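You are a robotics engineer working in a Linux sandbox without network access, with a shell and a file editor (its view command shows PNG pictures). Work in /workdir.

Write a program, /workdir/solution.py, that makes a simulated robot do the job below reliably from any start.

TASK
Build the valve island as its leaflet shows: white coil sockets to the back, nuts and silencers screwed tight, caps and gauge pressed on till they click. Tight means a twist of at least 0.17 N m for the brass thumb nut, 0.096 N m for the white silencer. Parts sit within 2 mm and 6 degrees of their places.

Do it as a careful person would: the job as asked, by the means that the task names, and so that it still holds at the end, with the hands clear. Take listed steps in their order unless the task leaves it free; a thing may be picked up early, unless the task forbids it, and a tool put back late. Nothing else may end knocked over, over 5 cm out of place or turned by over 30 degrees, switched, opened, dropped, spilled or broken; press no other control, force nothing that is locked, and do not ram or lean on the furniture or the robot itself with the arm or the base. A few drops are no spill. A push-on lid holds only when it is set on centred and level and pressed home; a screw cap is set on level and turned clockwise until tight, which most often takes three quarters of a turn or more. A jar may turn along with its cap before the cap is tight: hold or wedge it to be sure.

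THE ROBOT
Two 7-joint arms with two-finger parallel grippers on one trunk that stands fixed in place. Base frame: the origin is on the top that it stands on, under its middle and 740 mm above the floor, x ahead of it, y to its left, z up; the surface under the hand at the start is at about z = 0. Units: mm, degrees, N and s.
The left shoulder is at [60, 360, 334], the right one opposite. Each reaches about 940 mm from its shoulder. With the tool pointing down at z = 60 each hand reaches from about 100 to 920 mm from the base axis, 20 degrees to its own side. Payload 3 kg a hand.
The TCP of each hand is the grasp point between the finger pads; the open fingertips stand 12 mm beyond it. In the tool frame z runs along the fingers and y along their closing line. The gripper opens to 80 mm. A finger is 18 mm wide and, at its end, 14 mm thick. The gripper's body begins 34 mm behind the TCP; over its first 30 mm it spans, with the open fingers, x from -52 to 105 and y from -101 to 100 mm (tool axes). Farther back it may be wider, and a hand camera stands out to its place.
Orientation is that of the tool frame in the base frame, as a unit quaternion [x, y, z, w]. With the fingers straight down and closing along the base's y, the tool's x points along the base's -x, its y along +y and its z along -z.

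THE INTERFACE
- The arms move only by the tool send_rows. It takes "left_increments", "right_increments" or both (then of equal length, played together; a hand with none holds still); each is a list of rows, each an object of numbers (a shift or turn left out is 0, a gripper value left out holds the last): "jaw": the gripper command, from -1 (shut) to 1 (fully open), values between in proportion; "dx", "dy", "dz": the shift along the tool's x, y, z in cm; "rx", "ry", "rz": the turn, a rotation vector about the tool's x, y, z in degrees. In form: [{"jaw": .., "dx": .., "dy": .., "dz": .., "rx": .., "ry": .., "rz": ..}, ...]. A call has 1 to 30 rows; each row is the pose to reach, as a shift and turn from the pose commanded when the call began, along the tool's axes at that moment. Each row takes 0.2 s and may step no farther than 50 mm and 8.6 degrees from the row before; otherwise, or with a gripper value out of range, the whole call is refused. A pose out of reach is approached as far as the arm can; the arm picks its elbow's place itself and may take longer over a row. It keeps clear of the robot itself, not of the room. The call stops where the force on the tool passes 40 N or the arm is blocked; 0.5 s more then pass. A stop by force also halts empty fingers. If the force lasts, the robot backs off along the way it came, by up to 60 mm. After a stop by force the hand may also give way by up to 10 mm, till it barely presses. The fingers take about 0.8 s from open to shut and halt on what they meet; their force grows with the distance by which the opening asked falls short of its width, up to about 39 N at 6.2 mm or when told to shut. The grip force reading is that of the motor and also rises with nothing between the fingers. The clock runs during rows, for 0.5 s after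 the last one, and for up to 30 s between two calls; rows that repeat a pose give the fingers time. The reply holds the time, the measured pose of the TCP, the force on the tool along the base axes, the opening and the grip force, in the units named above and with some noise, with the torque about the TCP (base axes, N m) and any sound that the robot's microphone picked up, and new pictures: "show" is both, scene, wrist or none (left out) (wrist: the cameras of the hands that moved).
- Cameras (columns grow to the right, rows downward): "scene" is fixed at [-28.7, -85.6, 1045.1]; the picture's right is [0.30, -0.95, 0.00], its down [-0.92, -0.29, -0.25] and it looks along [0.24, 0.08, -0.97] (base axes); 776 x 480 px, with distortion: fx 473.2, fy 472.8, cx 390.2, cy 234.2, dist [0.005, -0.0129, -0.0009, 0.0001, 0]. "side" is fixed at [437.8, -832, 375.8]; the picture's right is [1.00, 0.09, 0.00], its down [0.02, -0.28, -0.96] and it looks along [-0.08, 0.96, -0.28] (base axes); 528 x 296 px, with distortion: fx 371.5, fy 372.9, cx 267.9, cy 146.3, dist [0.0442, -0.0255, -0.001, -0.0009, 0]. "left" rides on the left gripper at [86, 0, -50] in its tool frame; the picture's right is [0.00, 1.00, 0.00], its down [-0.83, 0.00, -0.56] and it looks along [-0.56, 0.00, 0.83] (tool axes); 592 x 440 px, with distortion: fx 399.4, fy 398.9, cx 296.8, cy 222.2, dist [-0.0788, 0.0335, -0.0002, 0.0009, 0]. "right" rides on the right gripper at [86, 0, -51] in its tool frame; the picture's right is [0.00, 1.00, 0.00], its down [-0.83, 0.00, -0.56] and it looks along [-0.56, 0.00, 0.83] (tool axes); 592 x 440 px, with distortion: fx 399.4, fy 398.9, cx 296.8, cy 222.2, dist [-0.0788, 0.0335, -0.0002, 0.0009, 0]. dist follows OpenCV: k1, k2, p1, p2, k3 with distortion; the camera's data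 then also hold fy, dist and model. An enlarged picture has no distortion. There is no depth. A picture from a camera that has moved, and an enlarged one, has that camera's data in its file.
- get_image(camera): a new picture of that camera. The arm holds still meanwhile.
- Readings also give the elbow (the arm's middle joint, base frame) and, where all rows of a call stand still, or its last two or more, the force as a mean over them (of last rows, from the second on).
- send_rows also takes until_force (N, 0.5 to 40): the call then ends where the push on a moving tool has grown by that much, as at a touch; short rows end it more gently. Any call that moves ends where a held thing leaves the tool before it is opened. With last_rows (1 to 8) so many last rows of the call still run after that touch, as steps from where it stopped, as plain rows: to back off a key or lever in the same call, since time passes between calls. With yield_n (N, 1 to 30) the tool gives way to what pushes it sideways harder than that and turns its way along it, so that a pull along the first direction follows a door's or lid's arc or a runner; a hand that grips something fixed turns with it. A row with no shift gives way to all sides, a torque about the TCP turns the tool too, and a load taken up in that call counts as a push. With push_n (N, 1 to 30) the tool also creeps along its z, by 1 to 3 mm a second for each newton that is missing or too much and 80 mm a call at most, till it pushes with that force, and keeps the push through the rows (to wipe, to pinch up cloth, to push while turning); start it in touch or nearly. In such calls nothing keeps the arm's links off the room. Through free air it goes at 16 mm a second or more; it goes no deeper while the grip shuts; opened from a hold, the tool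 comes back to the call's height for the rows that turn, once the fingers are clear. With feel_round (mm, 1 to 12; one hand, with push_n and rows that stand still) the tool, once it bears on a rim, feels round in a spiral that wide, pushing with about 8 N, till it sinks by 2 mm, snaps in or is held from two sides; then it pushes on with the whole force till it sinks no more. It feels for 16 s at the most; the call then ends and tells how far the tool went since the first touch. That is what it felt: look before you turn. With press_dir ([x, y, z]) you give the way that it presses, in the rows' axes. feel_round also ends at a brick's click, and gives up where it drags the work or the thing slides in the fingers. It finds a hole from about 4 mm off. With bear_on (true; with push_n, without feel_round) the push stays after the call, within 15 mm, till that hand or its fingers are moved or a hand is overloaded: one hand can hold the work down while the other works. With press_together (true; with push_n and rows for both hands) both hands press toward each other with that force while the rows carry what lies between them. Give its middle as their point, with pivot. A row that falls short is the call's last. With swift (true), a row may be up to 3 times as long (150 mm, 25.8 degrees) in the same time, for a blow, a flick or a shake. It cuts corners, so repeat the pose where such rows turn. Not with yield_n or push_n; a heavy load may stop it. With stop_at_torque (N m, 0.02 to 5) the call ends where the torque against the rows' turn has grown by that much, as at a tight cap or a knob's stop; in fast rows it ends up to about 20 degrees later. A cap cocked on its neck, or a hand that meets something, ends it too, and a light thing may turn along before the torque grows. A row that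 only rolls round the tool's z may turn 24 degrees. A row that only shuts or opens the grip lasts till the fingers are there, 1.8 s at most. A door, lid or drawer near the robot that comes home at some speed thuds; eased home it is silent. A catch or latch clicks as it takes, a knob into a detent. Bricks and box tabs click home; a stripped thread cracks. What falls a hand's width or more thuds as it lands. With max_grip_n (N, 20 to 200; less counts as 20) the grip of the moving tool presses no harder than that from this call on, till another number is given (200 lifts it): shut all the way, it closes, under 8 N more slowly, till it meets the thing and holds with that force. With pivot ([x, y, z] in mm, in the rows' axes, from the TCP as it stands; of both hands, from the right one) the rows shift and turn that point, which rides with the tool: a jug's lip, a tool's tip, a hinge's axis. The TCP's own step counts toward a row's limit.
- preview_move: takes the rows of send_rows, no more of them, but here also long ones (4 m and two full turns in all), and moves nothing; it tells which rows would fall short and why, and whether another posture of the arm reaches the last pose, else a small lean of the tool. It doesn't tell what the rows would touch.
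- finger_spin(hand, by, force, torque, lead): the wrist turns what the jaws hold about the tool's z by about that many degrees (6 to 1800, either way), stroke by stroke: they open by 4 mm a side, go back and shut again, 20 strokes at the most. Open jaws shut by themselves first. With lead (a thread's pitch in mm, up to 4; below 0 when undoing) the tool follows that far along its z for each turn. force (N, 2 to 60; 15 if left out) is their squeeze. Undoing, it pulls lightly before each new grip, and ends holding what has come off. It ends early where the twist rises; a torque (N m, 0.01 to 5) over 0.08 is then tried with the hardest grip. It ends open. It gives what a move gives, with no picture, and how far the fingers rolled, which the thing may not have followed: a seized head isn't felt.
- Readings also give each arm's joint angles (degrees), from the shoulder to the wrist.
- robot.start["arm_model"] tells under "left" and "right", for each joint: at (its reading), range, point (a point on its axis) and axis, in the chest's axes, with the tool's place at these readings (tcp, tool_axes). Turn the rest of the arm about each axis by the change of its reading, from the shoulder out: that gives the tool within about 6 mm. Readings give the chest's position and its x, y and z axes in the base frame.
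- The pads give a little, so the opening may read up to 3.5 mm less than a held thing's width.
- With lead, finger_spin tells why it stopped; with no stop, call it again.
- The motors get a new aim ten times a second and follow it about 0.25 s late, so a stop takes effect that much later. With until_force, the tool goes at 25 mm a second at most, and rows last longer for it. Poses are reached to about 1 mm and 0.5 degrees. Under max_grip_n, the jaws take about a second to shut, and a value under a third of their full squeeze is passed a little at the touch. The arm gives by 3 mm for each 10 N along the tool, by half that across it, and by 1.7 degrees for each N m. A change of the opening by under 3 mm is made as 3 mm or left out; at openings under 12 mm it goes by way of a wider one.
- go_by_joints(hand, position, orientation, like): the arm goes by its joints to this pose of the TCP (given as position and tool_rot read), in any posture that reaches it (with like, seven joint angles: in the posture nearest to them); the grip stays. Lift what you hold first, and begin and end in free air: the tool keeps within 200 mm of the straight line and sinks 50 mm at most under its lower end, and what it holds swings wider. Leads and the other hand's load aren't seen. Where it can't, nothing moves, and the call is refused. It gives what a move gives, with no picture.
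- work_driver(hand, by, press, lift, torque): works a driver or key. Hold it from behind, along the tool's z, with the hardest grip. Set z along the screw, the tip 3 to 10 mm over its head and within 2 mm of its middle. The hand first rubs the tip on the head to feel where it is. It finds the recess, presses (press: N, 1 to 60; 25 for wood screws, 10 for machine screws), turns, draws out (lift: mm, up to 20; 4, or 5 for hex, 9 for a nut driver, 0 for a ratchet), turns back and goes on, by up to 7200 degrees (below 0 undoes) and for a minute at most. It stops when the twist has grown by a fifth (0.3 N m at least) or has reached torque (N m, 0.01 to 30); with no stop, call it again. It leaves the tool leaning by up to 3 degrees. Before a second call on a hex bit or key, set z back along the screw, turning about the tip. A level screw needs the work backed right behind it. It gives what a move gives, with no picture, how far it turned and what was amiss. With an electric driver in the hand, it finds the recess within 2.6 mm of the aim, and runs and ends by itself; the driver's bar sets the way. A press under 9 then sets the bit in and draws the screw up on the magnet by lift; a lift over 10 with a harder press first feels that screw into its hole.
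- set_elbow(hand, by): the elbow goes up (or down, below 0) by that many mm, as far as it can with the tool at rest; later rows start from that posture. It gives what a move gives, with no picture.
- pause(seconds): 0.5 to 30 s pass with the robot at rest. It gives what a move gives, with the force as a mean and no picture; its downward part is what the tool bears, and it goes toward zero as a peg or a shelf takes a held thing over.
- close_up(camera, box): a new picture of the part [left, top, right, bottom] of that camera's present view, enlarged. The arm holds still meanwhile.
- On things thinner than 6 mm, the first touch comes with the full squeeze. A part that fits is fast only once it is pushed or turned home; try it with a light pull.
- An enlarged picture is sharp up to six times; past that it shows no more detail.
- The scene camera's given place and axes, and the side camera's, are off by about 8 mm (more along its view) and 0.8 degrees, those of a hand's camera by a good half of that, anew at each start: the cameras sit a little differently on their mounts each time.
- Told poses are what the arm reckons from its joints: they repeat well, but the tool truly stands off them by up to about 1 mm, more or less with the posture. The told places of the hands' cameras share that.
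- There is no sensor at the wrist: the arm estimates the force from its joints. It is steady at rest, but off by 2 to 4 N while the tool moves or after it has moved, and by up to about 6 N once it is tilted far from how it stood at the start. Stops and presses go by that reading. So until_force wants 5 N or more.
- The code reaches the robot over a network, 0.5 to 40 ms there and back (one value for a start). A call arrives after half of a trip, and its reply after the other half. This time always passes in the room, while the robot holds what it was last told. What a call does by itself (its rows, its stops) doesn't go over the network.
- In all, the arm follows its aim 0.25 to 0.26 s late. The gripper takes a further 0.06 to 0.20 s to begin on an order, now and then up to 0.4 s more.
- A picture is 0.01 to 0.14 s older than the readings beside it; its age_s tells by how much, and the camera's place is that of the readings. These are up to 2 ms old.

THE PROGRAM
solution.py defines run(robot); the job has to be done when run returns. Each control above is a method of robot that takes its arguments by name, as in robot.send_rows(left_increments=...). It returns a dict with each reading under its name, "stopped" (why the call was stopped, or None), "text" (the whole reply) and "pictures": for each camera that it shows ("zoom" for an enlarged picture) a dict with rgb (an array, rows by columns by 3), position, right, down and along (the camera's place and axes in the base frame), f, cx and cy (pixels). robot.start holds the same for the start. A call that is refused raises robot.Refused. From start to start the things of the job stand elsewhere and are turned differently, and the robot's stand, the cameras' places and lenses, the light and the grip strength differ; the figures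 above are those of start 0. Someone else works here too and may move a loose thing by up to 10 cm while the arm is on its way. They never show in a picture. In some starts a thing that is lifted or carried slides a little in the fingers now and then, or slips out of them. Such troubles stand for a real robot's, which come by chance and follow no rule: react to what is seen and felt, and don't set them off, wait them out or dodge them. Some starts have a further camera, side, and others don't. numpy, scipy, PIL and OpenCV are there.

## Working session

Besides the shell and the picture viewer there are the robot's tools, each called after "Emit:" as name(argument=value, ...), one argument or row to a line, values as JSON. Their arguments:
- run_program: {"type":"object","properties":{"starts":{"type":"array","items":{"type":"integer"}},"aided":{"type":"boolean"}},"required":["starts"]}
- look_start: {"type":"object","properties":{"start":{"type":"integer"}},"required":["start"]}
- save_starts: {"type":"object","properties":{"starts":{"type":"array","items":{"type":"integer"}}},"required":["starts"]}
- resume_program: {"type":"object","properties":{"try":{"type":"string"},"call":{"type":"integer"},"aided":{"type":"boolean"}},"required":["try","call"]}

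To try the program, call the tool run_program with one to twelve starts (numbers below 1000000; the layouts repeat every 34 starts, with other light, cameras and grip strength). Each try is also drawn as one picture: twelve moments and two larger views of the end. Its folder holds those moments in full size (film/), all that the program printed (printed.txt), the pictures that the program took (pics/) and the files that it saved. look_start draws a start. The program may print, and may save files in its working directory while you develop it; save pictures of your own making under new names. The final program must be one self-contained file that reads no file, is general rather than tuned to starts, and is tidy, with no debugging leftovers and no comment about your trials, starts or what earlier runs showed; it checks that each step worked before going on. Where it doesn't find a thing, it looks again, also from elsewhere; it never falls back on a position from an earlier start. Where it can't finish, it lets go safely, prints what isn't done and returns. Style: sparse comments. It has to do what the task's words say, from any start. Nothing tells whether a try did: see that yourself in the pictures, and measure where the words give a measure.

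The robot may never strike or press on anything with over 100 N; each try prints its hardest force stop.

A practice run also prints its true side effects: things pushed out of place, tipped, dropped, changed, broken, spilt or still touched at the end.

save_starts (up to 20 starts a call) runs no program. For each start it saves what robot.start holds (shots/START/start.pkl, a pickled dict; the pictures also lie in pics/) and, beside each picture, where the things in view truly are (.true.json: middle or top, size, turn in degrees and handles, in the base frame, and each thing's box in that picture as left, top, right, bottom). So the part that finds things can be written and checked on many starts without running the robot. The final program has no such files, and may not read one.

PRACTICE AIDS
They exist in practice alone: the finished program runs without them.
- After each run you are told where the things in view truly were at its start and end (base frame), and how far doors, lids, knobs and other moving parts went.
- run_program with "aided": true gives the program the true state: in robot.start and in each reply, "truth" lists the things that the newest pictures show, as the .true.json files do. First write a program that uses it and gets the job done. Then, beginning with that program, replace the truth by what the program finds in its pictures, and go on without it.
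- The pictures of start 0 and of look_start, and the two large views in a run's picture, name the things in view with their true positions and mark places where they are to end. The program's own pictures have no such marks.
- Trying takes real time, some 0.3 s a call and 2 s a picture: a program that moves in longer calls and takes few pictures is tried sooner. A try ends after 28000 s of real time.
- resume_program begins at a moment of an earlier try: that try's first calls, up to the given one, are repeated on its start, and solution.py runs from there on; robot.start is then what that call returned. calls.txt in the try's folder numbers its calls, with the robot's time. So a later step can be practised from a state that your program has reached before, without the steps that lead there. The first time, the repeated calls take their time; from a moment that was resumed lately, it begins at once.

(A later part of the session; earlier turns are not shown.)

```bash
cd /workdir; cat src/pa_plan.py
```

```text
# ---------------------------------------------------------------- ways to take a part and put it down

X, Y, Z = np.eye(3)
# Where the pads go: a point of the part, the closing line (None for any line across its axis), the width
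# there, and how far the fingertips pass the point. The first is the best.
VALVE_HOLDS = [((0, STEM_BACK, 48), None, 9, 10), ((0, 0, 18), Y, 52, 7), ((0, 0, 18), X, 22, 7)]
HOLDS = {
    "seal": [((0, 0, 2.5), Y, 52, 4.5), ((0, 0, 2.5), X, 22, 4.5)],
    "blue valve": VALVE_HOLDS,
    "red valve": VALVE_HOLDS,
    "green valve": VALVE_HOLDS,
    "block": [((0, 0, 21), Y, 52, 10), ((0, 0, 21), X, 22, 10)],
    "bar": [((x, 0, 4), Y, 16, 3) for x in (8, -8, 17, -17)],
    "nut": [((0, 0, 10), None, 24.5, 8)],
    "coil": [((0, 4.5, 18), Y, 33, 8), ((0, 0, 18), X, 22, 8)],
    "cap": [((0, 0, 8), None, 18, 6.5)],
    "silencer": [((0, 0, 24), None, 18, 8), ((0, 0, 28), None, 18, 5.5), ((0, 0, 12), Z, 40, 6)],
    "gauge": [((0, 0, 27), None, 40, 6)],
}
PITCHES = range(-50, 71, 10)
TOUCH, LEAN = 9.0, 18.0


class Berth:
    """A place on a base for a part. The part meets its pins or its hole at the height entry over that place,
    and may be let go up to drop too high; sweep is the turn that the wrist must be able to make there."""

    fastened = False

    def __init__(self, name, T, base, entry=0.0, drop=1.5, sweep=0.0):
        self.name, self.T, self.base, self.entry, self.drop, self.sweep = name, T, base, entry, drop, sweep
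        self.most_slant = 2.5 if sweep else 82

    def suits(self, part, T):
        """Whether the hand can bring the part here after taking it at T."""
        return tilt_of(self.T @ inv(part.T) @ T @ DOWN) <= self.most_slant

    def goals(self, held):
        """The poses that all count as this place, each with a cost, as far as the fingers close level there."""
        period, line = KINDS[self.name].period, (self.T @ inv(held))[:3, 1]
        if abs(line[2]) > 0.3:
            return []
        yaws = np.arange(0, 360, period)
        if period == ROUND:
            yaws = np.arange(0, 360, 15) + yaw_of(self.T) - line_yaw(line)
        return [(0.0, pose(self.T[:3, 3], (turn("z", yaw) @ self.T)[:3, :3])) for yaw in yaws]

    def has(self, part):
        """Whether the part stands in this place already, home or not."""
        off = part.T[:3, 3] - self.T[:3, 3]
        return np.hypot(*off[:2]) < 2.5 and -3 < off[2] < self.entry + 1 and tilt_of(part.T) < 6

    def seat(self, worker, hand, T, stance):
        """Brings the load down to where it is let go; T is the tool's pose with the load at home."""
        height = worker.peck(hand, T, self.entry, stance.lift or -0.5, TOUCH)
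        if height is not None and height > stance.lift + 2:
            worker.feel(hand, 10)
            height = (worker.rig.tool(hand) - T)[2, 3]
        return height is not None and height < max(self.entry - 4, stance.lift + 2)

    def fasten(self, worker, hand, T, stance):
        pass


class Rest:
    """A free spot where a part is to lie with its axis tilt degrees off the vertical, and toward heading if that
    is given. It may be let go a little short of that tilt, and then settles."""

    base, sweep, most_slant = None, 0.0, 82

    def __init__(self, name, spot, tilt, heading=None):
        self.name, self.spot, self.tilt, self.heading = name, spot, tilt, heading
        self.drop = 7 if tilt == 0 and name in ("seal", "bar") else 4

    def suits(self, part, T):
        return bool(self.pitches(inv(T) @ part.T))

    def pitches(self, held):
        """Pairs of a pitch of the tool and of how far the part is from its tilt with it, the nearest first."""
        pitches = np.arange(-55, 76, 5)
        upward = np.sin(np.radians(pitches)) * held[0, 2] - np.cos(np.radians(pitches)) * held[2, 2]
        off = abs(np.degrees(np.arccos(upward.clip(-1, 1))) - self.tilt)
        return [(pitches[i], off[i]) for i in np.argsort(off + abs(pitches) / 100)[:9] if off[i] < LEAN]

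    def lay(self, R):
        shape = SHAPES[self.name]
        return resting(shape, shift(*self.spot) @ pose(rot=R[:3, :3]) @ shift(*-shape.middle), self.spot[2])

    def goals(self, held):
        out = []
        for pitch, off in self.pitches(held):
            R = DOWN @ turn("y", pitch) @ held
            yaws = range(0, 360, 45) if self.heading is None else [self.heading - heading_of(R)]
            out += [(0.7 * off, self.lay(turn("z", yaw) @ R)) for yaw in yaws]
        return out

    def settled(self, goal):
        axis = np.cross(UP, goal[:3, 2])
        return self.lay(twist(np.r_[0, 0, 0, unit(axis) * (self.tilt - tilt_of(goal))]) @ goal)

    def has(self, part):
        return False


class Stance:
    """A pose of the tool at a part, with the opening that has most room there and the arm's postures."""

    def __init__(self, T, lift, opening, cost):
        self.T, self.lift, self.opening, self.cost = T, lift, opening, cost
        self.q = self.high = self.q_high = None


class Plan:
    def __init__(self, hand, part, hold, pick, berth, goal, place, cost):
        self.hand, self.part, self.hold, self.pick = hand, part, hold, pick
        self.berth, self.goal, self.place, self.cost = berth, goal, place, cost


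class Planner:
    def __init__(self, room):
        self.room, self.failed, self.memo, self.need = room, [], {}, 0.9

    def grips(self, part):
        """Rows of cost, hold and tool pose, for all the ways to close the fingers level on the part."""
        out, axis = [], part.T[:3, 2]
        for rank, hold in enumerate(HOLDS[part.name]):
            point, line, _, depth = hold
            if line is None and abs(axis[2]) > 0.97:
                yaws = yaw_of(self.room.island if KINDS[part.name].period == ROUND else part.T) + np.arange(0, 360, 15)
            else:
                line = np.cross(axis, UP) if line is None else part.T[:3, :3] @ line
                yaws = line_yaw(line) + np.array([0, 180]) if abs(line[2]) < 0.3 else ()
            for yaw, pitch in itertools.product(yaws, PITCHES):
                T = shift(*apply(part.T, point)) @ turn("z", yaw) @ DOWN @ turn("y", pitch) @ shift(z=depth - 12)
                out.append((2.0 * rank + abs(pitch) / 5, hold, T))
        return sorted(out, key=lambda grip: grip[0])

    def clearance(self, T, width, most):
        """A stance at T, or up to most above it, if the hand has room there."""
        room = self.room
        for lift in np.arange(0, most + 0.1, 1.0):
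            at = shift(z=lift) @ T
            fingers, body, floor = room.hand_gaps(at, width + 5)
            short = self.need - min(fingers, floor, body - 3)
            if short <= 0:
                break
            if lift + short > most:
                return None
        else:
            return None
        sides = []
        for spare in (14, 9, 5):
            if room.hand_gaps(at, width + spare)[0] >= self.need:
                sides.append((min(room.hand_gaps(shift(z=3) @ at, width + spare)[0], spare / 2), width + spare))
        side, opening = max(sides)
        return Stance(at, lift, opening, 12 * np.exp(-side / 1.5) + 6 * np.exp(-body / 6) + 0.4 * lift)

    def stance(self, hand, T, width, most, hang, sweep=0.0):
        """The same, if this arm also gets there from above, with a load that hangs so far below the tool."""
        key = (T.round(1) + 0.0).tobytes(), width, most, sweep
        if key not in self.memo:
            self.memo[key] = self.clearance(T, width, most)
        if (hand, key) not in self.memo:
            self.memo[hand, key] = self.memo[key] and self.posture(hand, copy.copy(self.memo[key]), hang, sweep)
        return self.memo[hand, key]

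    def posture(self, hand, stance, hang, sweep):
        room, T = self.room, stance.T
        for angle in np.linspace(0, sweep, int(sweep / 15) + 1)[1:]:
            fingers, body, _ = room.hand_gaps(T @ turn("z", angle), stance.opening)
            if min(fingers, body - 3) < self.need:
                return None
        q, cost = room.postures(hand, T)
        if sweep and len(q):
            ends = q + sweep * np.eye(7)[6] * np.sign(room.rig.arms[hand].axes[6] @ room.rig.arms[hand].tool[:3, 2])
            keep = (room.rig.arms[hand].slack(ends) > 8) & (room.arm_gaps(hand, ends) > 0)
            q, cost = q[keep], cost[keep]
        if not len(q):
            return None
        stance.high = room.overhead(T, hang)
        stance.q, stance.q_high = q[0], room.follow(hand, q[0], stance.high)
        if stance.q_high is None or min(room.hand_gaps(stance.high, stance.opening)) < 10:
            return None
        stance.cost += cost[0] + 9 * sum(h == hand and alike(F, T, 20, 25) for h, F in self.failed)
        return stance

    def put(self, hand, held, width, berth):
        """The cheapest way to bring a part that is so held to the berth, as cost, goal and stance."""
        best = (np.inf, None, None)
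        for cost, goal in berth.goals(held):
            T = goal @ inv(held)
            slant = tilt_of(T @ DOWN)
            cost += slant / 8
            if slant <= berth.most_slant and cost + 1 < best[0]:
                hang = T[2, 3] - apply(goal, SHAPES[berth.name].corners)[:, 2].min()
                stance = self.stance(hand, T, width, berth.drop, hang, berth.sweep)
                if stance and cost + stance.cost < best[0]:
                    best = (cost + stance.cost, goal, stance)
        return best

    def put_held(self, hand, held, width, berth):
        """The same for a part that is in the hand already, if need be with no room to spare."""
        for self.need in (0.9, -0.8):
            self.memo = {}
            _, goal, stance = self.put(hand, held, width, berth)
            if stance:
                return goal, stance
        raise Trouble(f"no way to set the {berth.name} down")

    def plan(self, part, berth):
        """The cheapest way to take the part to the berth in one move, if there is any."""
        best, bottom = None, apply(part.T, part.shape.corners)[:, 2].min()
        in_place = berth.has(part) and berth.fastened
        for base, hold, T in self.grips(part):
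            if best and best.cost < base + 4:
                break
            for hand in HANDS if berth.suits(part, T) else ():
                pick = self.stance(hand, T, hold[2], 5.0, T[2, 3] - bottom, berth.sweep * in_place)
                if pick and (best is None or base + pick.cost < best.cost):
                    cost, goal, place = (0, part.T, pick) if in_place else \
                        self.put(hand, inv(pick.T) @ part.T, hold[2], berth)
                    if place:
                        cost += base + pick.cost + np.abs(place.q - pick.q).max() / 60
                        if best is None or cost < best.cost:
                            best = Plan(hand, part, hold, pick, berth, goal, place, cost)
        return best

    def free_spots(self, part):
        """Points of the bench with room all round, in easy reach, the best first."""
        room = self.room
        spots = np.array([(x, y, room.table) for x in range(200, 521, 20) for y in range(-420, 561, 20)], float)
        local = apply(inv(room.island), spots)
        spots = spots[(abs(local[:, 0]) < 380) & (local[:, 1] < 160)]
        flat = np.vstack([apply(t.T, t.shape.cloud)[:, :2] for t in room.others(part)])
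        free = cKDTree(flat).query(spots[:, :2])[0] - part.shape.radius
        merit = np.minimum(free, 70) - np.linalg.norm((spots - (400, room.island[1, 3] / 2, 0)) * (2, 1, 0), axis=1) / 12
        out = []
        for i in np.argsort(-merit):
            if free[i] > 15 and all(np.linalg.norm(spots[i] - p) > 90 for p in out):
                out.append(spots[i])
        return out[:6]

    def stands(self, part, berth=None):
        """Where the part can be stood upright to be taken anew."""
        room, name = self.room, part.name
        if name not in IN_HOLDER:
            return [Rest(name, spot, 0) for spot in self.free_spots(part)[:4]]
        holes = [Berth(name, holder.T @ shift(x, 0, 15) @ IN_HOLDER[name], holder, 8 if name == "silencer" else 10, 2)
                 for holder in room.named("holder") for x in (0, -60.3, 60.3)]
        if berth and berth.sweep:
            holes.insert(0, Berth(name, shift(z=berth.loose) @ berth.T, berth.base, berth.entry - berth.loose, 0))
        return [hole for hole in holes if not hole.has(part) and not any(
            overlap(Thing(name, hole.T), t) for t in room.others(hole.base, part) if t.name in KINDS)]

    def beds(self, part, tilt):
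        """Where the part can be laid with that tilt, those with the most room along its axis first."""
        tree = cKDTree(np.vstack([apply(t.T, t.shape.cloud)[:, :2] for t in self.room.others(part)]))
        ranked = []
        for spot, heading in itertools.product(self.free_spots(part), range(0, 360, 30)):
            lane = apply(shift(*spot) @ turn("z", heading), np.linspace((-40, 0, 0), (120, 0, 0), 9))
            merit = min(tree.query(lane[:, :2])[0].min(), 60) + 6 * np.cos(np.radians(heading - 225))
            ranked.append((merit, Rest(part.name, spot, tilt, heading)))
        return [rest for _, rest in sorted(ranked, key=lambda r: -r[0])[:10]]

    def upright(self, part, berth):
        """A move to the berth, or else to where the part stands ready for it."""
        if plan := self.plan(part, berth):
            return plan
        stands = self.stands(part, berth)
        plans = (self.plan(part, stand) for stand in stands)
        if part.name in IN_HOLDER:
            return min(filter(None, plans), key=lambda plan: plan.cost, default=None)
        return next(filter(None, plans), None)

    def forget(self):
        self.memo, self.need = {}, 0.9

    def approach(self, part, berth):
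        """The next move for a part that cannot go to the berth at once."""
        plan = self.upright(part, berth)
        if plan or tilt_of(part.T) < 20:
            return plan
        tilts = [90] if tilt_of(part.T) > 120 else []
        fallback = None
        for tilt in tilts + [round(tilt_of(part.T))]:
            for bed in self.beds(part, tilt):
                if plan := self.plan(part, bed):
                    if tilt > 120 or self.leads_on(part, bed.settled(plan.goal), berth):
                        return plan
                    fallback = fallback or plan
        return fallback

    def leads_on(self, part, T, berth):
        room, memo, there = self.room, self.memo, Thing(part.name, T)
        room.replace([part], [there])
        self.forget()
        try:
            return self.upright(there, berth) is not None
        finally:
            room.replace([there], [part])
            self.memo = memo

    def make_room(self, part):
        """A move that takes one of the part's loose neighbours out of the way."""
        near = [t for t in self.room.others(part) if t.loose and t.name in HOLDS and t.name not in ("seal", "bar")]
        near = [t for t in near if np.linalg.norm(t.centre - part.centre) < 130]
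        for thing in sorted(near, key=lambda t: np.linalg.norm(t.centre - part.centre)):
            rests = self.stands(thing) if tilt_of(thing.T) < 20 else self.beds(thing, round(tilt_of(thing.T)))[:4]
            for rest in rests:
                if plan := self.plan(thing, rest):
                    return plan
        return None

    def next_move(self, parts, berth):
        self.forget()
        plans = [plan for part in parts if (plan := self.plan(part, berth))]
        if plans:
            return min(plans, key=lambda plan: plan.cost - 100 * berth.has(plan.part))
        for way in (lambda part: self.approach(part, berth), self.make_room):
            for part in sorted(parts, key=lambda t: tilt_of(t.T)):
                if plan := way(part):
                    return plan
        return None
```

```bash
cd /workdir; cat src/pb_work.py src/pc_job.py
```

```text
# ---------------------------------------------------------------- handling the parts

PECKS = [(0, 0), (1.3, 0), (-1.3, 0), (0, 1.3), (0, -1.3), (2.6, 0), (-2.6, 0)]


class Worker:
    def __init__(self, finder):
        self.finder, self.room, self.rig = finder, finder.room, finder.rig
        self.planner, self.hold, self.source = Planner(self.room), None, None

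    def rise(self, hand, least=0.0):
        T, load = self.rig.tool(hand), self.room.loads[hand]
        hang = T[2, 3] - apply(T @ load[1], load[0].shape.corners)[:, 2].min() if load else 0.0
        high = self.room.overhead(T, hang, least)
        if high[2, 3] > T[2, 3] + 3:
            self.rig.glide(hand, shift(z=3) @ T, high)

    def lower(self, hand, *goals, force=TOUCH, step=2.5):
        """Goes gently through the goals; gives how far above the last one the tool was stopped."""
        self.rig.glide(hand, *goals, step=step, until_force=force)
        return (self.rig.tool(hand) - goals[-1])[2, 3]

    def feel(self, hand, force):
        """Feels round for the way in, and pushes down with that force."""
        down = -self.rig.tool(hand)[2, :3]
        self.rig.call("send_rows", **{hand + "_increments": [{"dz": 0.0}] * 3}, push_n=force, feel_round=3,
                      press_dir=down.tolist())

    def peck(self, hand, T, entry, depth, force):
        """Lowers the tool to depth over T, and a little aside as long as the load stays on the rim, at entry.
        Gives the height over T at which it has gone in, or None."""
        axes, heights = turn("z", line_yaw(T[:3, 1]))[:3, :3], []

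        def dip(x, y):
            at = shift(*axes @ (x, y, 0)) @ T
            if heights:
                top = max(heights) + 3
                self.rig.glide(hand, shift(z=top - heights[-1]) @ self.rig.tool(hand), shift(z=top) @ at, step=4)
            heights.append(self.lower(hand, shift(z=depth) @ at, force=force, step=1.5) + depth)
            self.check_load(hand)

        for x, y in PECKS:
            dip(x, y)
            if heights[-1] < entry - 1.7 or heights[-1] < max(heights) - 2.5:
                return heights[-1]
        dip(*PECKS[np.argmin(heights) if np.ptp(heights) > 1.5 else 0])
        return heights[-1] if heights[-1] < max(heights) - 2.5 else None

    def go_over(self, hand, stance):
        self.room.park(other(hand))
        try:
            self.room.travel(hand, stance.q_high, stance.high)
            self.check_load(hand)
            if not self.rig.can_glide(hand, stance.T):
                raise Trouble("the arm cannot go down there")
        except Trouble:
            self.check_load(hand)
            self.planner.failed.append((hand, stance.T))
            raise

    def grips_load(self, hand):
        return -4.5 < self.rig.opening(hand) - self.hold[2] < 2.5

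    def check_load(self, hand):
        load = self.room.loads[hand]
        if load and self.rig.opening(hand) < 2.5:
            part, self.room.loads[hand] = load[0], None
            part.T = self.rig.tool(hand) @ load[1]
            self.finder.lost.append(part)
            raise Trouble(f"the {part.name} slipped out of the fingers")

    def grip(self, plan):
        rig, room, hand, part, stance = self.rig, self.room, plan.hand, plan.part, plan.pick
        self.hold, before = plan.hold, part.T
        rig.jaws(hand, stance.opening)
        self.go_over(hand, stance)
        rig.glide(hand, shift(z=45) @ stance.T @ shift(z=-30))
        self.finder.confirm(rig.look(hand), part)
        T = part.T @ inv(before) @ stance.T
        if KINDS[part.name].period == ROUND and abs(before[2, 2]) > 0.97:
            T = shift(*(part.T - before)[:3, 3]) @ stance.T
        self.planner.need = 0.0
        fresh = self.planner.clearance(T, plan.hold[2], 1.0)
        try:
            if fresh is None:
                raise Trouble(f"no room for the fingers at the {part.name}")
            if fresh.opening != stance.opening:
                rig.jaws(hand, fresh.opening)
            if self.lower(hand, shift(z=40) @ fresh.T, fresh.T) > 2:
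                raise Trouble(f"the hand met something at the {part.name}")
            rig.jaws(hand, 0)
            if not self.grips_load(hand):
                rig.jaws(hand, max(fresh.opening, rig.opening(hand) + 6))
                raise Trouble(f"the {part.name} was not gripped")
        except Trouble:
            self.planner.failed.append((hand, T))
            raise
        held = inv(rig.tool(hand)) @ part.T
        held[1, 3] -= apply(held, plan.hold[0])[1]
        room.loads[hand], self.source = (part, held), copy.copy(stance)
        self.source.T, self.source.opening = rig.tool(hand), fresh.opening
        room.replace([part], [])

    def aim(self, hand, berth, goal):
        """Looks at load and berth together; gives the tool's pose with the load at goal, and a stance for it."""
        part, held = self.room.loads[hand]
        view = self.rig.look(hand)
        held, _ = self.finder.in_hand(view, part, held, self.hold)
        self.room.loads[hand] = (part, held)
        drift = self.finder.drift(view, berth, [(part.shape, view.tool @ held)])
        for self.planner.need in (0.9, -0.8):
            if stance := self.planner.clearance(goal @ inv(held), self.hold[2], berth.drop + 1):
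                return drift @ goal @ inv(held), stance
        raise Trouble(f"the {part.name} does not sit well in the fingers")

    def descend(self, hand, T):
        if self.rig.tool(hand)[2, 3] > T[2, 3] + 25:
            self.rig.glide(hand, shift(z=20) @ T)
        self.lower(hand, T)
        self.check_load(hand)

    def unload(self, hand, T):
        """From now on the load counts as a thing that lies at T."""
        part = self.room.loads[hand][0]
        part.T, self.room.loads[hand] = T, None
        self.room.replace([], [part])

    def withdraw(self, hand, opening):
        self.rig.jaws(hand, opening)
        above = shift(z=45) @ self.rig.tool(hand)
        self.rig.glide(hand, above, above @ shift(z=-30), step=12)

    def set_down(self, hand, stance, T):
        self.go_over(hand, stance)
        self.descend(hand, stance.T)
        self.unload(hand, T)
        self.withdraw(hand, stance.opening)

    def insert(self, hand, berth, goal, stance):
        """Brings the load into the berth; gives the tool's pose with the load at home, and the stance there."""
        self.go_over(hand, stance)
        self.descend(hand, shift(z=berth.entry + 12) @ goal @ inv(self.room.loads[hand][1]))
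        for _ in range(2):
            T, stance = self.aim(hand, berth, goal)
            self.lower(hand, shift(z=berth.entry + 3) @ T)
            if berth.seat(self, hand, T, stance):
                return T, stance
            self.rig.glide(hand, shift(z=berth.entry + 12) @ T, step=8)
            self.check_load(hand)
        self.planner.failed.append((hand, T))
        raise Trouble(f"the {berth.name} does not go in")

    def verify(self, hand, part, berth):
        """Makes sure by eye that the part sits at home."""
        seen = self.finder.at_berth(self.rig.look(hand), part, berth)
        if seen.score < 0.25:
            self.rise(hand)
            if view := self.finder.close_look(part.centre):
                seen = self.finder.at_berth(view, part, berth)
            if seen.score < 0.25:
                self.finder.lose(part)
                raise Trouble(f"the {part.name} did not stay in its place")
        off = untwist(inv(part.T) @ seen.T)
        off[5] *= KINDS[part.name].period != ROUND
        if self.finder.convincing(seen) and (np.linalg.norm(off[:3]) > 2 or np.linalg.norm(off[3:]) > 4.5):
            part.T = seen.T
            self.room.update()
            raise Trouble(f"the {part.name} is not home")
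        return off, seen.score

    def move(self, plan):
        hand, part, berth = plan.hand, plan.part, plan.berth
        self.grip(plan)
        if plan.place is plan.pick:
            goal, stance = pose(berth.T[:3, 3], part.T[:3, :3]), self.source
            T = shift(z=(goal - part.T)[2, 3]) @ stance.T
        else:
            self.rise(hand, 40)
            self.check_load(hand)
            goal, stance = self.planner.put_held(hand, self.room.loads[hand][1], self.hold[2], berth)
            if berth.base is None:
                self.set_down(hand, stance, berth.settled(goal))
                return
            T, stance = self.insert(hand, berth, goal, stance)
        self.unload(hand, goal)
        try:
            berth.fasten(self, hand, T, stance)
        finally:
            self.withdraw(hand, stance.opening)
        self.verify(hand, part, berth)

    def put_back(self, hand):
        """Sets the load down where it was taken, or failing that on a free spot, or on whatever is under it."""
        (part, held), planner = self.room.loads[hand], self.planner
        for rest in [None] + [Rest(part.name, spot, round(tilt_of(part.T))) for spot in planner.free_spots(part)[:3]]:
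            try:
                self.rise(hand)
                goal, stance = planner.put_held(hand, held, self.hold[2], rest) if rest else (part.T, self.source)
                self.set_down(hand, stance, rest.settled(goal) if rest else goal)
            except Trouble as trouble:
                print(f"Putting the {part.name} down: {trouble}")
            if self.room.loads[hand] is None:
                return
        T = self.rig.tool(hand)
        self.lower(hand, shift(z=self.room.table - T[2, 3]) @ T, force=6)
        self.unload(hand, self.rig.tool(hand) @ held)
        self.finder.lose(part)
        self.withdraw(hand, self.hold[2] + 12)

    def clear_hands(self):
        for hand in HANDS:
            if self.room.loads[hand]:
                self.put_back(hand)
            self.rise(hand)

    def fit_part(self, berth):
        """Gets a part of the berth's kind home in it, in as many moves and tries as that takes."""
        for _ in range(14):
            self.clear_hands()
            try:
                self.finder.find_lost()
                parts = [t for t in self.room.named(berth.name) if t.loose] or [self.finder.search(berth.name)]
                if parts[0] is None:
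                    print(f"No {berth.name} was found.")
                    return False
                plan = self.planner.next_move(parts, berth)
                if plan is None:
                    print(f"The hands cannot get at the {berth.name}.")
                    return False
                self.move(plan)
                if plan.berth is berth:
                    plan.part.fitted = True
                    return True
            except Trouble as trouble:
                print(f"{berth.name}: {trouble}")
        return False


# ---------------------------------------------------------------- the job

class PressFit(Berth):
    fastened = True

    def seat(self, worker, hand, T, stance):
        worker.rig.sounds.clear()
        return worker.peck(hand, T, self.entry, -4, 6) is not None

    def fasten(self, worker, hand, T, stance):
        """Presses till it clicks: first in the grip, then with the shut fingers on its top."""
        rig = worker.rig

        def press(*forces):
            for force in forces:
                if not {"snap", "click"} & set(" ".join(rig.sounds).replace(",", " ").split()):
                    worker.lower(hand, shift(z=-20) @ rig.tool(hand), force=force, step=1.2)
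            return bool({"snap", "click"} & set(" ".join(rig.sounds).replace(",", " ").split()))

        if not press(22, 34):
            rig.jaws(hand, stance.opening)
            top = apply(self.T, SHAPES[self.name].corners)[:, 2].max()
            above = pose((*self.T[:2, 3], top + 28), rig.tool(hand)[:3, :3])
            rig.glide(hand, shift(z=30) @ rig.tool(hand), above, step=10)
            rig.jaws(hand, 0)
            worker.lower(hand, shift(z=-20) @ above, force=6)
            clicked = press(34)
            rig.glide(hand, above, step=10)
            if not clicked:
                raise Trouble(f"the {self.name} did not click")
        rig.sounds.clear()


class Thread(Berth):
    """The part drops in as far as loose over its place before the thread takes."""

    fastened = True

    def __init__(self, name, T, base, entry, loose, stroke, torque):
        super().__init__(name, T, base, entry, 0.0, min(stroke, 90))
        self.loose, self.stroke, self.torque = loose, stroke, torque

    def seat(self, worker, hand, T, stance):
        return worker.peck(hand, T, self.entry, 0, 6) is not None or self.name == "nut"

    def fasten(self, worker, hand, T, stance):
        """Turns till the twist is there twice running."""
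        rig, start, stops, turned = worker.rig, worker.rig.tool(hand), 0, 0.0
        while stops < 2:
            if turned > 360 * (self.entry + 4):
                raise Trouble(f"the {self.name} does not get tight")
            reply = rig.call("finger_spin", hand=hand, by=self.stroke, force=20, torque=self.torque, lead=1.0)
            tight = "twist" in (reply["stopped"] or "")
            stops = stops + 1 if tight and (not stops or reply["fingers rolled"] < 15) else int(tight)
            turned += max(reply["fingers rolled"], 30)
            end = rig.tool(hand)
            place = (*start[:2, 3], max(end[2, 3], T[2, 3]))
            rig.glide(hand, pose(place, (start if self.stroke <= self.sweep else end)[:3, :3]))


def leaflet_steps(room):
    island, base = room.island, room.named("manifold")[0]

    def at(u, v, z):
        return island @ shift(u, v, z), base

    valves = dict(zip(("blue valve", "red valve", "block", "green valve"), STATIONS))
    stems = [u for name, u in valves.items() if name != "block"]
    steps = [Berth("seal", *at(u, 0, 0), entry=12, drop=7) for u in STATIONS]
    # The block has no stem to take it by, so it goes in while its neighbours' stems are not yet in the way.
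    steps += [Berth(name, *at(valves[name], 0, 5), entry=7) for name in sorted(valves, key="block".__ne__)]
    steps += [Berth("bar", *at(0, STUDS[0][1], 37), entry=18.5, drop=3)]
    steps += [Thread("nut", *at(*stud, 45), entry=10.5, loose=4, stroke=540, torque=0.24) for stud in STUDS]
    steps += [Berth("coil", *at(u, STEM_BACK, 37), entry=37, drop=3) for u in stems]
    steps += [PressFit("cap", *at(u, STEM_BACK, 65), entry=9, drop=0) for u in stems]
    steps += [Thread("silencer", *at(*port, 0), entry=8, loose=4, stroke=60, torque=0.135) for port in EXHAUSTS]
    return steps + [PressFit("gauge", *at(*GAUGE_PORT, -10), entry=10, drop=0)]


def run(robot):
    room = Room(Rig(robot))
    survey = Survey(room)
    worker, steps = Worker(Finder(survey)), None
    try:
        survey.explore()
        worker.finder.take_stock()
        steps = leaflet_steps(room)
        while steps and worker.fit_part(steps[0]):
            steps.pop(0)
    except Trouble as trouble:
        print(f"Stopped: {trouble}")
    try:
        worker.clear_hands()
        for hand in HANDS:
            room.park(hand)
    except Trouble as trouble:
        print(f"The hands could not be parked: {trouble}")
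    if steps is None or steps:
        print("Not done:", "everything" if steps is None else ", ".join(step.name for step in steps))
```

```bash
cd /workdir; cat src/p3_parts.py src/p7_room.py
```

```text
# ---------------------------------------------------------------- the kit

TONES = [None, "hole", "black", "white", "orange", "red", "green", "blue", "brass", "yellow"]

# The island's frame has x to the right, y to the back and its origin on the manifold's top.
STATIONS = (-51.0, -17.0, 17.0, 51.0)
STUDS = ((-88.0, -15.0), (88.0, -15.0))
EXHAUSTS = ((128.0, -23.0), (128.0, 23.0))
GAUGE_PORT = (-128.0, 0.0)
PORTS = [(u, v) for u in STATIONS for v in (-9.0, 0.0, 9.0)]
DECK, RAILS, STEM_BACK = 28.0, 14.0, 13.0
IN_HOLDER = {"silencer": shift(), "gauge": shift(z=-10)}


def through(diameter, height, at=(0, 0)):
    return [hole(diameter, height, at), hole(diameter, 0, at, -1)]


def valve(colour):
    return Shape([prism(oblong(22, 52), 0, 32, colour), rod(9, 32, 69, at=(0, STEM_BACK), tip=1.5)])


SHAPES = {
    "manifold": Shape([prism(oblong(300, 80, 1.5), -DECK, 0)]
                      + [rod(4, 0, 12, at=(u, v), tip=1.2) for u in STATIONS for v in (-19, 19)]
                      + [rod(6, 0, 55.5, at=p, tip=1) for p in STUDS],
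                      [hole(6, 0, p) for p in PORTS] + [hole(10.4, 0, p) for p in EXHAUSTS]
                      + [hole(8.4, 0, GAUGE_PORT)], 4.0),
    "holder": Shape([prism(oblong(171, 40, 1.5), 0, 15)], [hole(9.6, 15, (x, 0)) for x in (-60.3, 0, 60.3)], 4.0),
    "fittings": Shape([prism(oblong(120, 12), -22, -6, at=(0, -46))]
                      + [prism(oblong(20, 116), -DECK, -21, at=(u, 0)) for u in (-110, 110)], (), 3.0),
    "rack": Shape([prism(oblong(208, 126), 0, 5, at=(0, 27)), prism(oblong(186, 30), 5, 13)], (), 4.0),
    "leaflet": Shape([Solid([(oblong(420, 195) + (0, 97.5), 0), (oblong(420, 4) + (0, 150.5), 257)])], (), 8.0),
    "finger": Shape([prism(oblong(18, 16), -8, 11, at=(0, 7)),
                     Solid([(oblong(18, 16) + (0, 7), -8), (oblong(22, 29) + (0, 14), -34)])]),
    "seal": Shape([prism(oblong(22, 52, 2), 0, 5, "orange")],
                  [h for v in (-19, -9, 0, 9, 19) for h in through(4.8 if abs(v) > 9 else 5.7, 5, (0, v))]),
    "blue valve": valve("blue"),
    "red valve": valve("red"),
    "green valve": valve("green"),
    "block": Shape([prism(oblong(22, 52), 0, 32, "black")], [hole(4.8, 0, (0, v), -1) for v in (-19, 19)]),
    "bar": Shape([prism(oblong(198, 16, 2), 0, 8)], through(7, 8, (-88, 0)) + through(7, 8, (88, 0)), 3.0),
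    "nut": Shape([rod(14, 0, 5, "brass"), rod(24.5, 5, 15, "brass")], through(6.2, 15)),
    "coil": Shape([prism(oblong(22, 24, 2), 0, 28, "black"), prism(oblong(16, 9, 1), 7, 23, "white", (0, 16.5))],
                  through(9.6, 28)),
    "cap": Shape([rod(18, 0, 14, "yellow", tip=1.5)], [hole(9, 0, facing=-1)]),
    "silencer": Shape([rod(10, -8, 0, "brass", foot=1.5), prism(ring(20.8, 6), 0, 7, "brass"),
                       rod(18, 7, 32, "white", tip=1.5)]),
    "gauge": Shape([rod(8, 0, 10.5, "brass", foot=1), rod(13.8, 10.5, 17, "brass"),
                    rod(40, 17, 36, "black", foot=1, tip=1), rod(35.5, 36, 36.4, "white")], faint="black"),
}

FLIP = turn("y", 180)
SIDES = [turn("y", 90), turn("y", -90)]
ENDS = [turn("x", 90), turn("x", -90)]
ROUND = 1


class Kind:
    """What the parts of one name have in common: how many there are, the tones and patch sizes that give
    them away, the turn about their axis after which they are the same, and the ways they can have fallen."""

    def __init__(self, count, patches, period, fallen):
        self.count, self.patches, self.period, self.fallen = count, patches, period, fallen


KINDS = {
    "seal": Kind(4, {"orange": 26}, 180, []),
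    "bar": Kind(1, {}, 180, []),
    "holder": Kind(1, {}, 180, []),
    "blue valve": Kind(1, {"blue": 30}, 360, SIDES + ENDS),
    "red valve": Kind(1, {"red": 30}, 360, SIDES + ENDS),
    "green valve": Kind(1, {"green": 30}, 360, SIDES + ENDS),
    "cap": Kind(3, {"yellow": 18}, ROUND, [FLIP, turn("y", 90)]),
    "nut": Kind(2, {"brass": 24}, ROUND, [FLIP, turn("y", 90)]),
    "silencer": Kind(2, {"brass": 10, "white": 18}, ROUND, [turn("y", 90) @ turn("z", 30), FLIP]),
    "gauge": Kind(1, {"white": 34, "black": 30}, ROUND, [FLIP, turn("y", 90), turn("y", 47)]),
    "coil": Kind(3, {"black": 20}, 360, [FLIP] + SIDES + ENDS),
    "block": Kind(1, {"black": 28}, 180, [FLIP, SIDES[0], ENDS[0]]),
}


class Thing:
    def __init__(self, name, T, score=1.0, shape=None):
        self.name, self.T, self.score = name, T, score
        self.shape = shape or SHAPES[name]
        self.fitted = False

    @property
    def centre(self):
        return apply(self.T, self.shape.middle)

    @property
    def loose(self):
        return self.name in KINDS and not self.fitted


def posed(things):
    return [(t.shape, t.T) for t in things]


def resting(shape, T, level):
    """T, raised or lowered until the shape just touches that level."""
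    return shift(z=level - apply(T, shape.corners)[:, 2].min()) @ T


# ---------------------------------------------------------------- keeping clear

# Boxes in tool axes, as x, y and z ranges: body, back plate, camera, its bracket and the wrist.
BODY = np.array([[-23, 23, -101, 101, -58, -34], [-32, 32, -101, 101, -104, -58], [-52, -23, -25, 25, -90, -47],
                 [68, 96, -17, 17, -68, -32], [96, 105, -17, 17, -62, -40], [25, 70, -8, 8, -100, -58],
                 [-48, 48, -48, 48, -260, -104], [-32, 32, -92, 92, -150, -104]], float)
BOX_CORNERS = np.array([[x, y, z] for x in (0, 1) for y in (2, 3) for z in (4, 5)])
WALL, WINDOW = 420.0, -810.0


def finger_boxes(opening):
    w = opening / 2
    one = np.array([[-9, 9, w, w + 14.5, -6, 12], [-10, 10, w, w + 21, -20, -6], [-11, 11, w, w + 28, -34, -20]])
    return np.vstack([one, one[:, [0, 1, 3, 2, 4, 5]] * (1, 1, -1, -1, 1, 1)])


class Room:
    """What stands on the bench, and ways for the arms to get about among it."""

    def __init__(self, rig):
        self.rig, self.things, self.island, self.table = rig, [], None, 0.0
        self.loads = dict.fromkeys(HANDS)
        self.parking = {}
        for hand, side in zip(HANDS, (1, -1)):
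            q = rig.arms[hand].postures(shift(320, 470 * side, 620) @ DOWN)
            self.parking[hand] = q[np.argmin(np.abs(q[:, [0, 2, 4]]).sum(1))]
        self.update()

    def update(self):
        """To be called when things have come, gone or moved."""
        clouds = [apply(t.T, t.shape.cloud) for t in self.things]
        self.cloud = np.vstack(clouds + [np.zeros((0, 3))])
        self.tree = cKDTree(self.cloud)
        self.tall = cKDTree(self.cloud[self.cloud[:, 2] > self.table + 60])

    def named(self, name):
        return [t for t in self.things if t.name == name]

    def others(self, *things):
        return [t for t in self.things if t not in things]

    def replace(self, old, new):
        self.things = self.others(*old) + list(new)
        self.update()

    def plane_gaps(self, points):
        gap = points[..., 2] - self.table
        if self.island is not None:
            local = apply(inv(self.island), points)
            gap = np.minimum(gap, np.minimum(WALL - local[..., 1], local[..., 0] - WINDOW))
        return gap

    def box_gaps(self, T, boxes, far=25.0):
        """Distances, up to far, from boxes in the axes of T to the things and to the table and walls."""
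        corners = apply(T, boxes[:, BOX_CORNERS])
        flat = self.plane_gaps(corners).min(1)
        low, high = corners.min((0, 1)) - far, corners.max((0, 1)) + far
        near = apply(inv(T), self.cloud[((self.cloud > low) & (self.cloud < high)).all(1)])
        gaps = np.full(len(boxes), far)
        for i, box in enumerate(boxes if len(near) else ()):
            out = np.maximum(box[::2] - near, near - box[1::2])
            out = out[out.max(1) < far]
            if len(out):
                gaps[i] = min(far, (np.linalg.norm(out.clip(0), axis=1) + out.max(1).clip(None, 0)).min())
        return gaps, flat

    def hand_gaps(self, T, opening):
        """The room round the fingers, round the rest of the hand, and under the fingertips."""
        gaps, flat = self.box_gaps(T, np.vstack([finger_boxes(opening), BODY]))
        return gaps[:6].min(), min(gaps[6:].min(), flat[6:].min()), flat[:6].min()

    def overhead(self, T, hang=0.0, least=70.0):
        """T, raised until the hand, and a load that hangs so far under the TCP, pass over the island."""
        low = min(apply(T, np.vstack([finger_boxes(80), BODY])[:, BOX_CORNERS])[..., 2].min(), T[2, 3] - hang)
        return shift(z=max(self.table + 130 - low, least)) @ T

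    def arm_gaps(self, hand, q, beside=None):
        """The room round the arm's links in each posture, with the other arm parked or at beside."""
        arm, second = self.rig.arms[hand], self.rig.arms[other(hand)]
        balls = arm.balls(q)
        fixed = np.vstack([np.c_[second.balls(self.parking[other(hand)] if beside is None else beside)[0],
                                 second.radii], second.foot])
        gap = np.minimum(arm.own_gap(q, balls), ball_gap(balls, arm.radii, fixed[:, :3], fixed[:, 3]) - 10)
        links = (arm.link_of >= 2) & (arm.link_of <= 5)
        room = np.minimum(self.plane_gaps(balls[:, links]),
                          self.tall.query(balls[:, links], distance_upper_bound=150)[0]) - arm.radii[links]
        return np.minimum(gap, room.min(1) - 10)

    def postures(self, hand, T, least=0.0):
        """The postures that reach T with room to spare, and the cost of each, the cheapest first."""
        arm = self.rig.arms[hand]
        q = arm.postures(T, 6.0)
        if not len(q):
            return q, np.zeros(0)
        gap = self.arm_gaps(hand, q)
        cost = (12 * np.exp(-arm.slack(q) / 10) + 8 * np.exp(-gap.clip(0) / 20) + (q[:, 2] / 60) ** 2
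                + (q[:, 4] / 70) ** 2 + 6 * np.exp(-(q[:, 3] - arm.limits[3, 0]) / 25))
        order = [i for i in np.argsort(cost) if gap[i] > least]
        return q[order], cost[order]

    def follow(self, hand, q, T):
        """The posture for T that is nearest to q, if there is one close by."""
        found, cost = self.postures(hand, T)
        if len(found):
            change = np.linalg.norm(found - q, axis=1)
            best = np.argmin(change + 2 * cost)
            if change[best] < 70:
                return found[best]
        return None

    def leeway(self, hand, q):
        """For each posture, by how much the room round arm, hand and load passes what a swing needs."""
        arm = self.rig.arms[hand]
        boxes = [finger_boxes(self.rig.opening(hand)), BODY]
        if self.loads[hand] is not None:
            part, held = self.loads[hand]
            corners = apply(held, part.shape.corners)
            boxes.append(np.c_[corners.min(0), corners.max(0)].reshape(1, 6))
        hands = [np.min(self.box_gaps(T, np.vstack(boxes))) for T in arm.tools(q)]
        return np.minimum(np.array(hands) - 18, self.arm_gaps(hand, q, self.rig.joints(other(hand))) - 8)

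    def is_free(self, hand, a, b):
        q = np.linspace(a, b, int(np.abs(b - a).max() / 4) + 4)
        spare = self.leeway(hand, q)
        way = np.linalg.norm(np.diff(self.rig.arms[hand].tools(q)[:, :3, 3], axis=0), axis=1).cumsum()
        way = np.r_[0, way]
        allowed = np.minimum(0, np.minimum(spare[0] - 1 + 0.1 * way, spare[-1] - 1 + 0.1 * (way[-1] - way)))
        return (spare >= allowed).all()

    def detours(self, hand, a, b):
        """Lists of postures to pass on the way from a to b, the shortest first."""
        arm = self.rig.arms[hand]
        yield []
        ends = [a, b]
        for lift in (40, 90, 170):
            raised = [self.follow(hand, q, shift(z=lift) @ arm.tools(q)[0]) for q in (a, b)]
            ends = [old if new is None else new for old, new in zip(ends, raised)]
            yield ends
        chance = np.random.default_rng(0)
        for attempt in range(40):
            middle = self.parking[hand] + chance.normal(0, 20, 7) * (attempt > 0)
            middle[6] = (a[6] + b[6]) / 2
            if arm.slack(middle) > 5:
                yield [middle] if attempt % 2 else [ends[0], middle, ends[1]]

    def travel(self, hand, q, T=None):
        """Swings the arm through free air to the posture q, which has the tool at T."""
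        rig, arm, start = self.rig, self.rig.arms[hand], self.rig.joints(hand)
        for via in self.detours(hand, start, q):
            path = [start, *via, q]
            if all(self.is_free(hand, a, b) for a, b in zip(path, path[1:])):
                break
        else:
            raise Trouble("no free way for the arm")
        stops = [p for a, b in zip(path, path[1:]) if np.abs(b - a).max() > 0.5
                 for p in np.linspace(a, b, int(np.abs((b - a) * (1, 1, 1, 1, 0.6, 0.8, 0.3)).max() / 50) + 2)[1:]]
        for i, stop in enumerate(stops):
            goal = T if T is not None and i == len(stops) - 1 else arm.tools(stop)[0]
            try:
                reply = rig.swing(hand, goal, stop)
            except Trouble:
                if not rig.can_glide(hand, goal):
                    raise
                reply = rig.glide(hand, goal, step=30)
            if reply["stopped"] or np.linalg.norm((rig.tool(hand) - goal)[:3, 3]) > 8:
                raise Trouble(f"the arm did not arrive ({reply['stopped']})")

    def reach(self, hand, T):
        """Brings the tool to T, with the other arm parked."""
        q, cost = self.postures(hand, T)
        if not len(q):
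            raise Trouble("out of reach")
        self.park(other(hand))
        self.travel(hand, q[np.argmin(cost + np.linalg.norm(q - self.rig.joints(hand), axis=1) / 60)], T)

    def park(self, hand, within=12):
        if np.abs(self.rig.joints(hand) - self.parking[hand]).max() > within:
            self.travel(hand, self.parking[hand])
```

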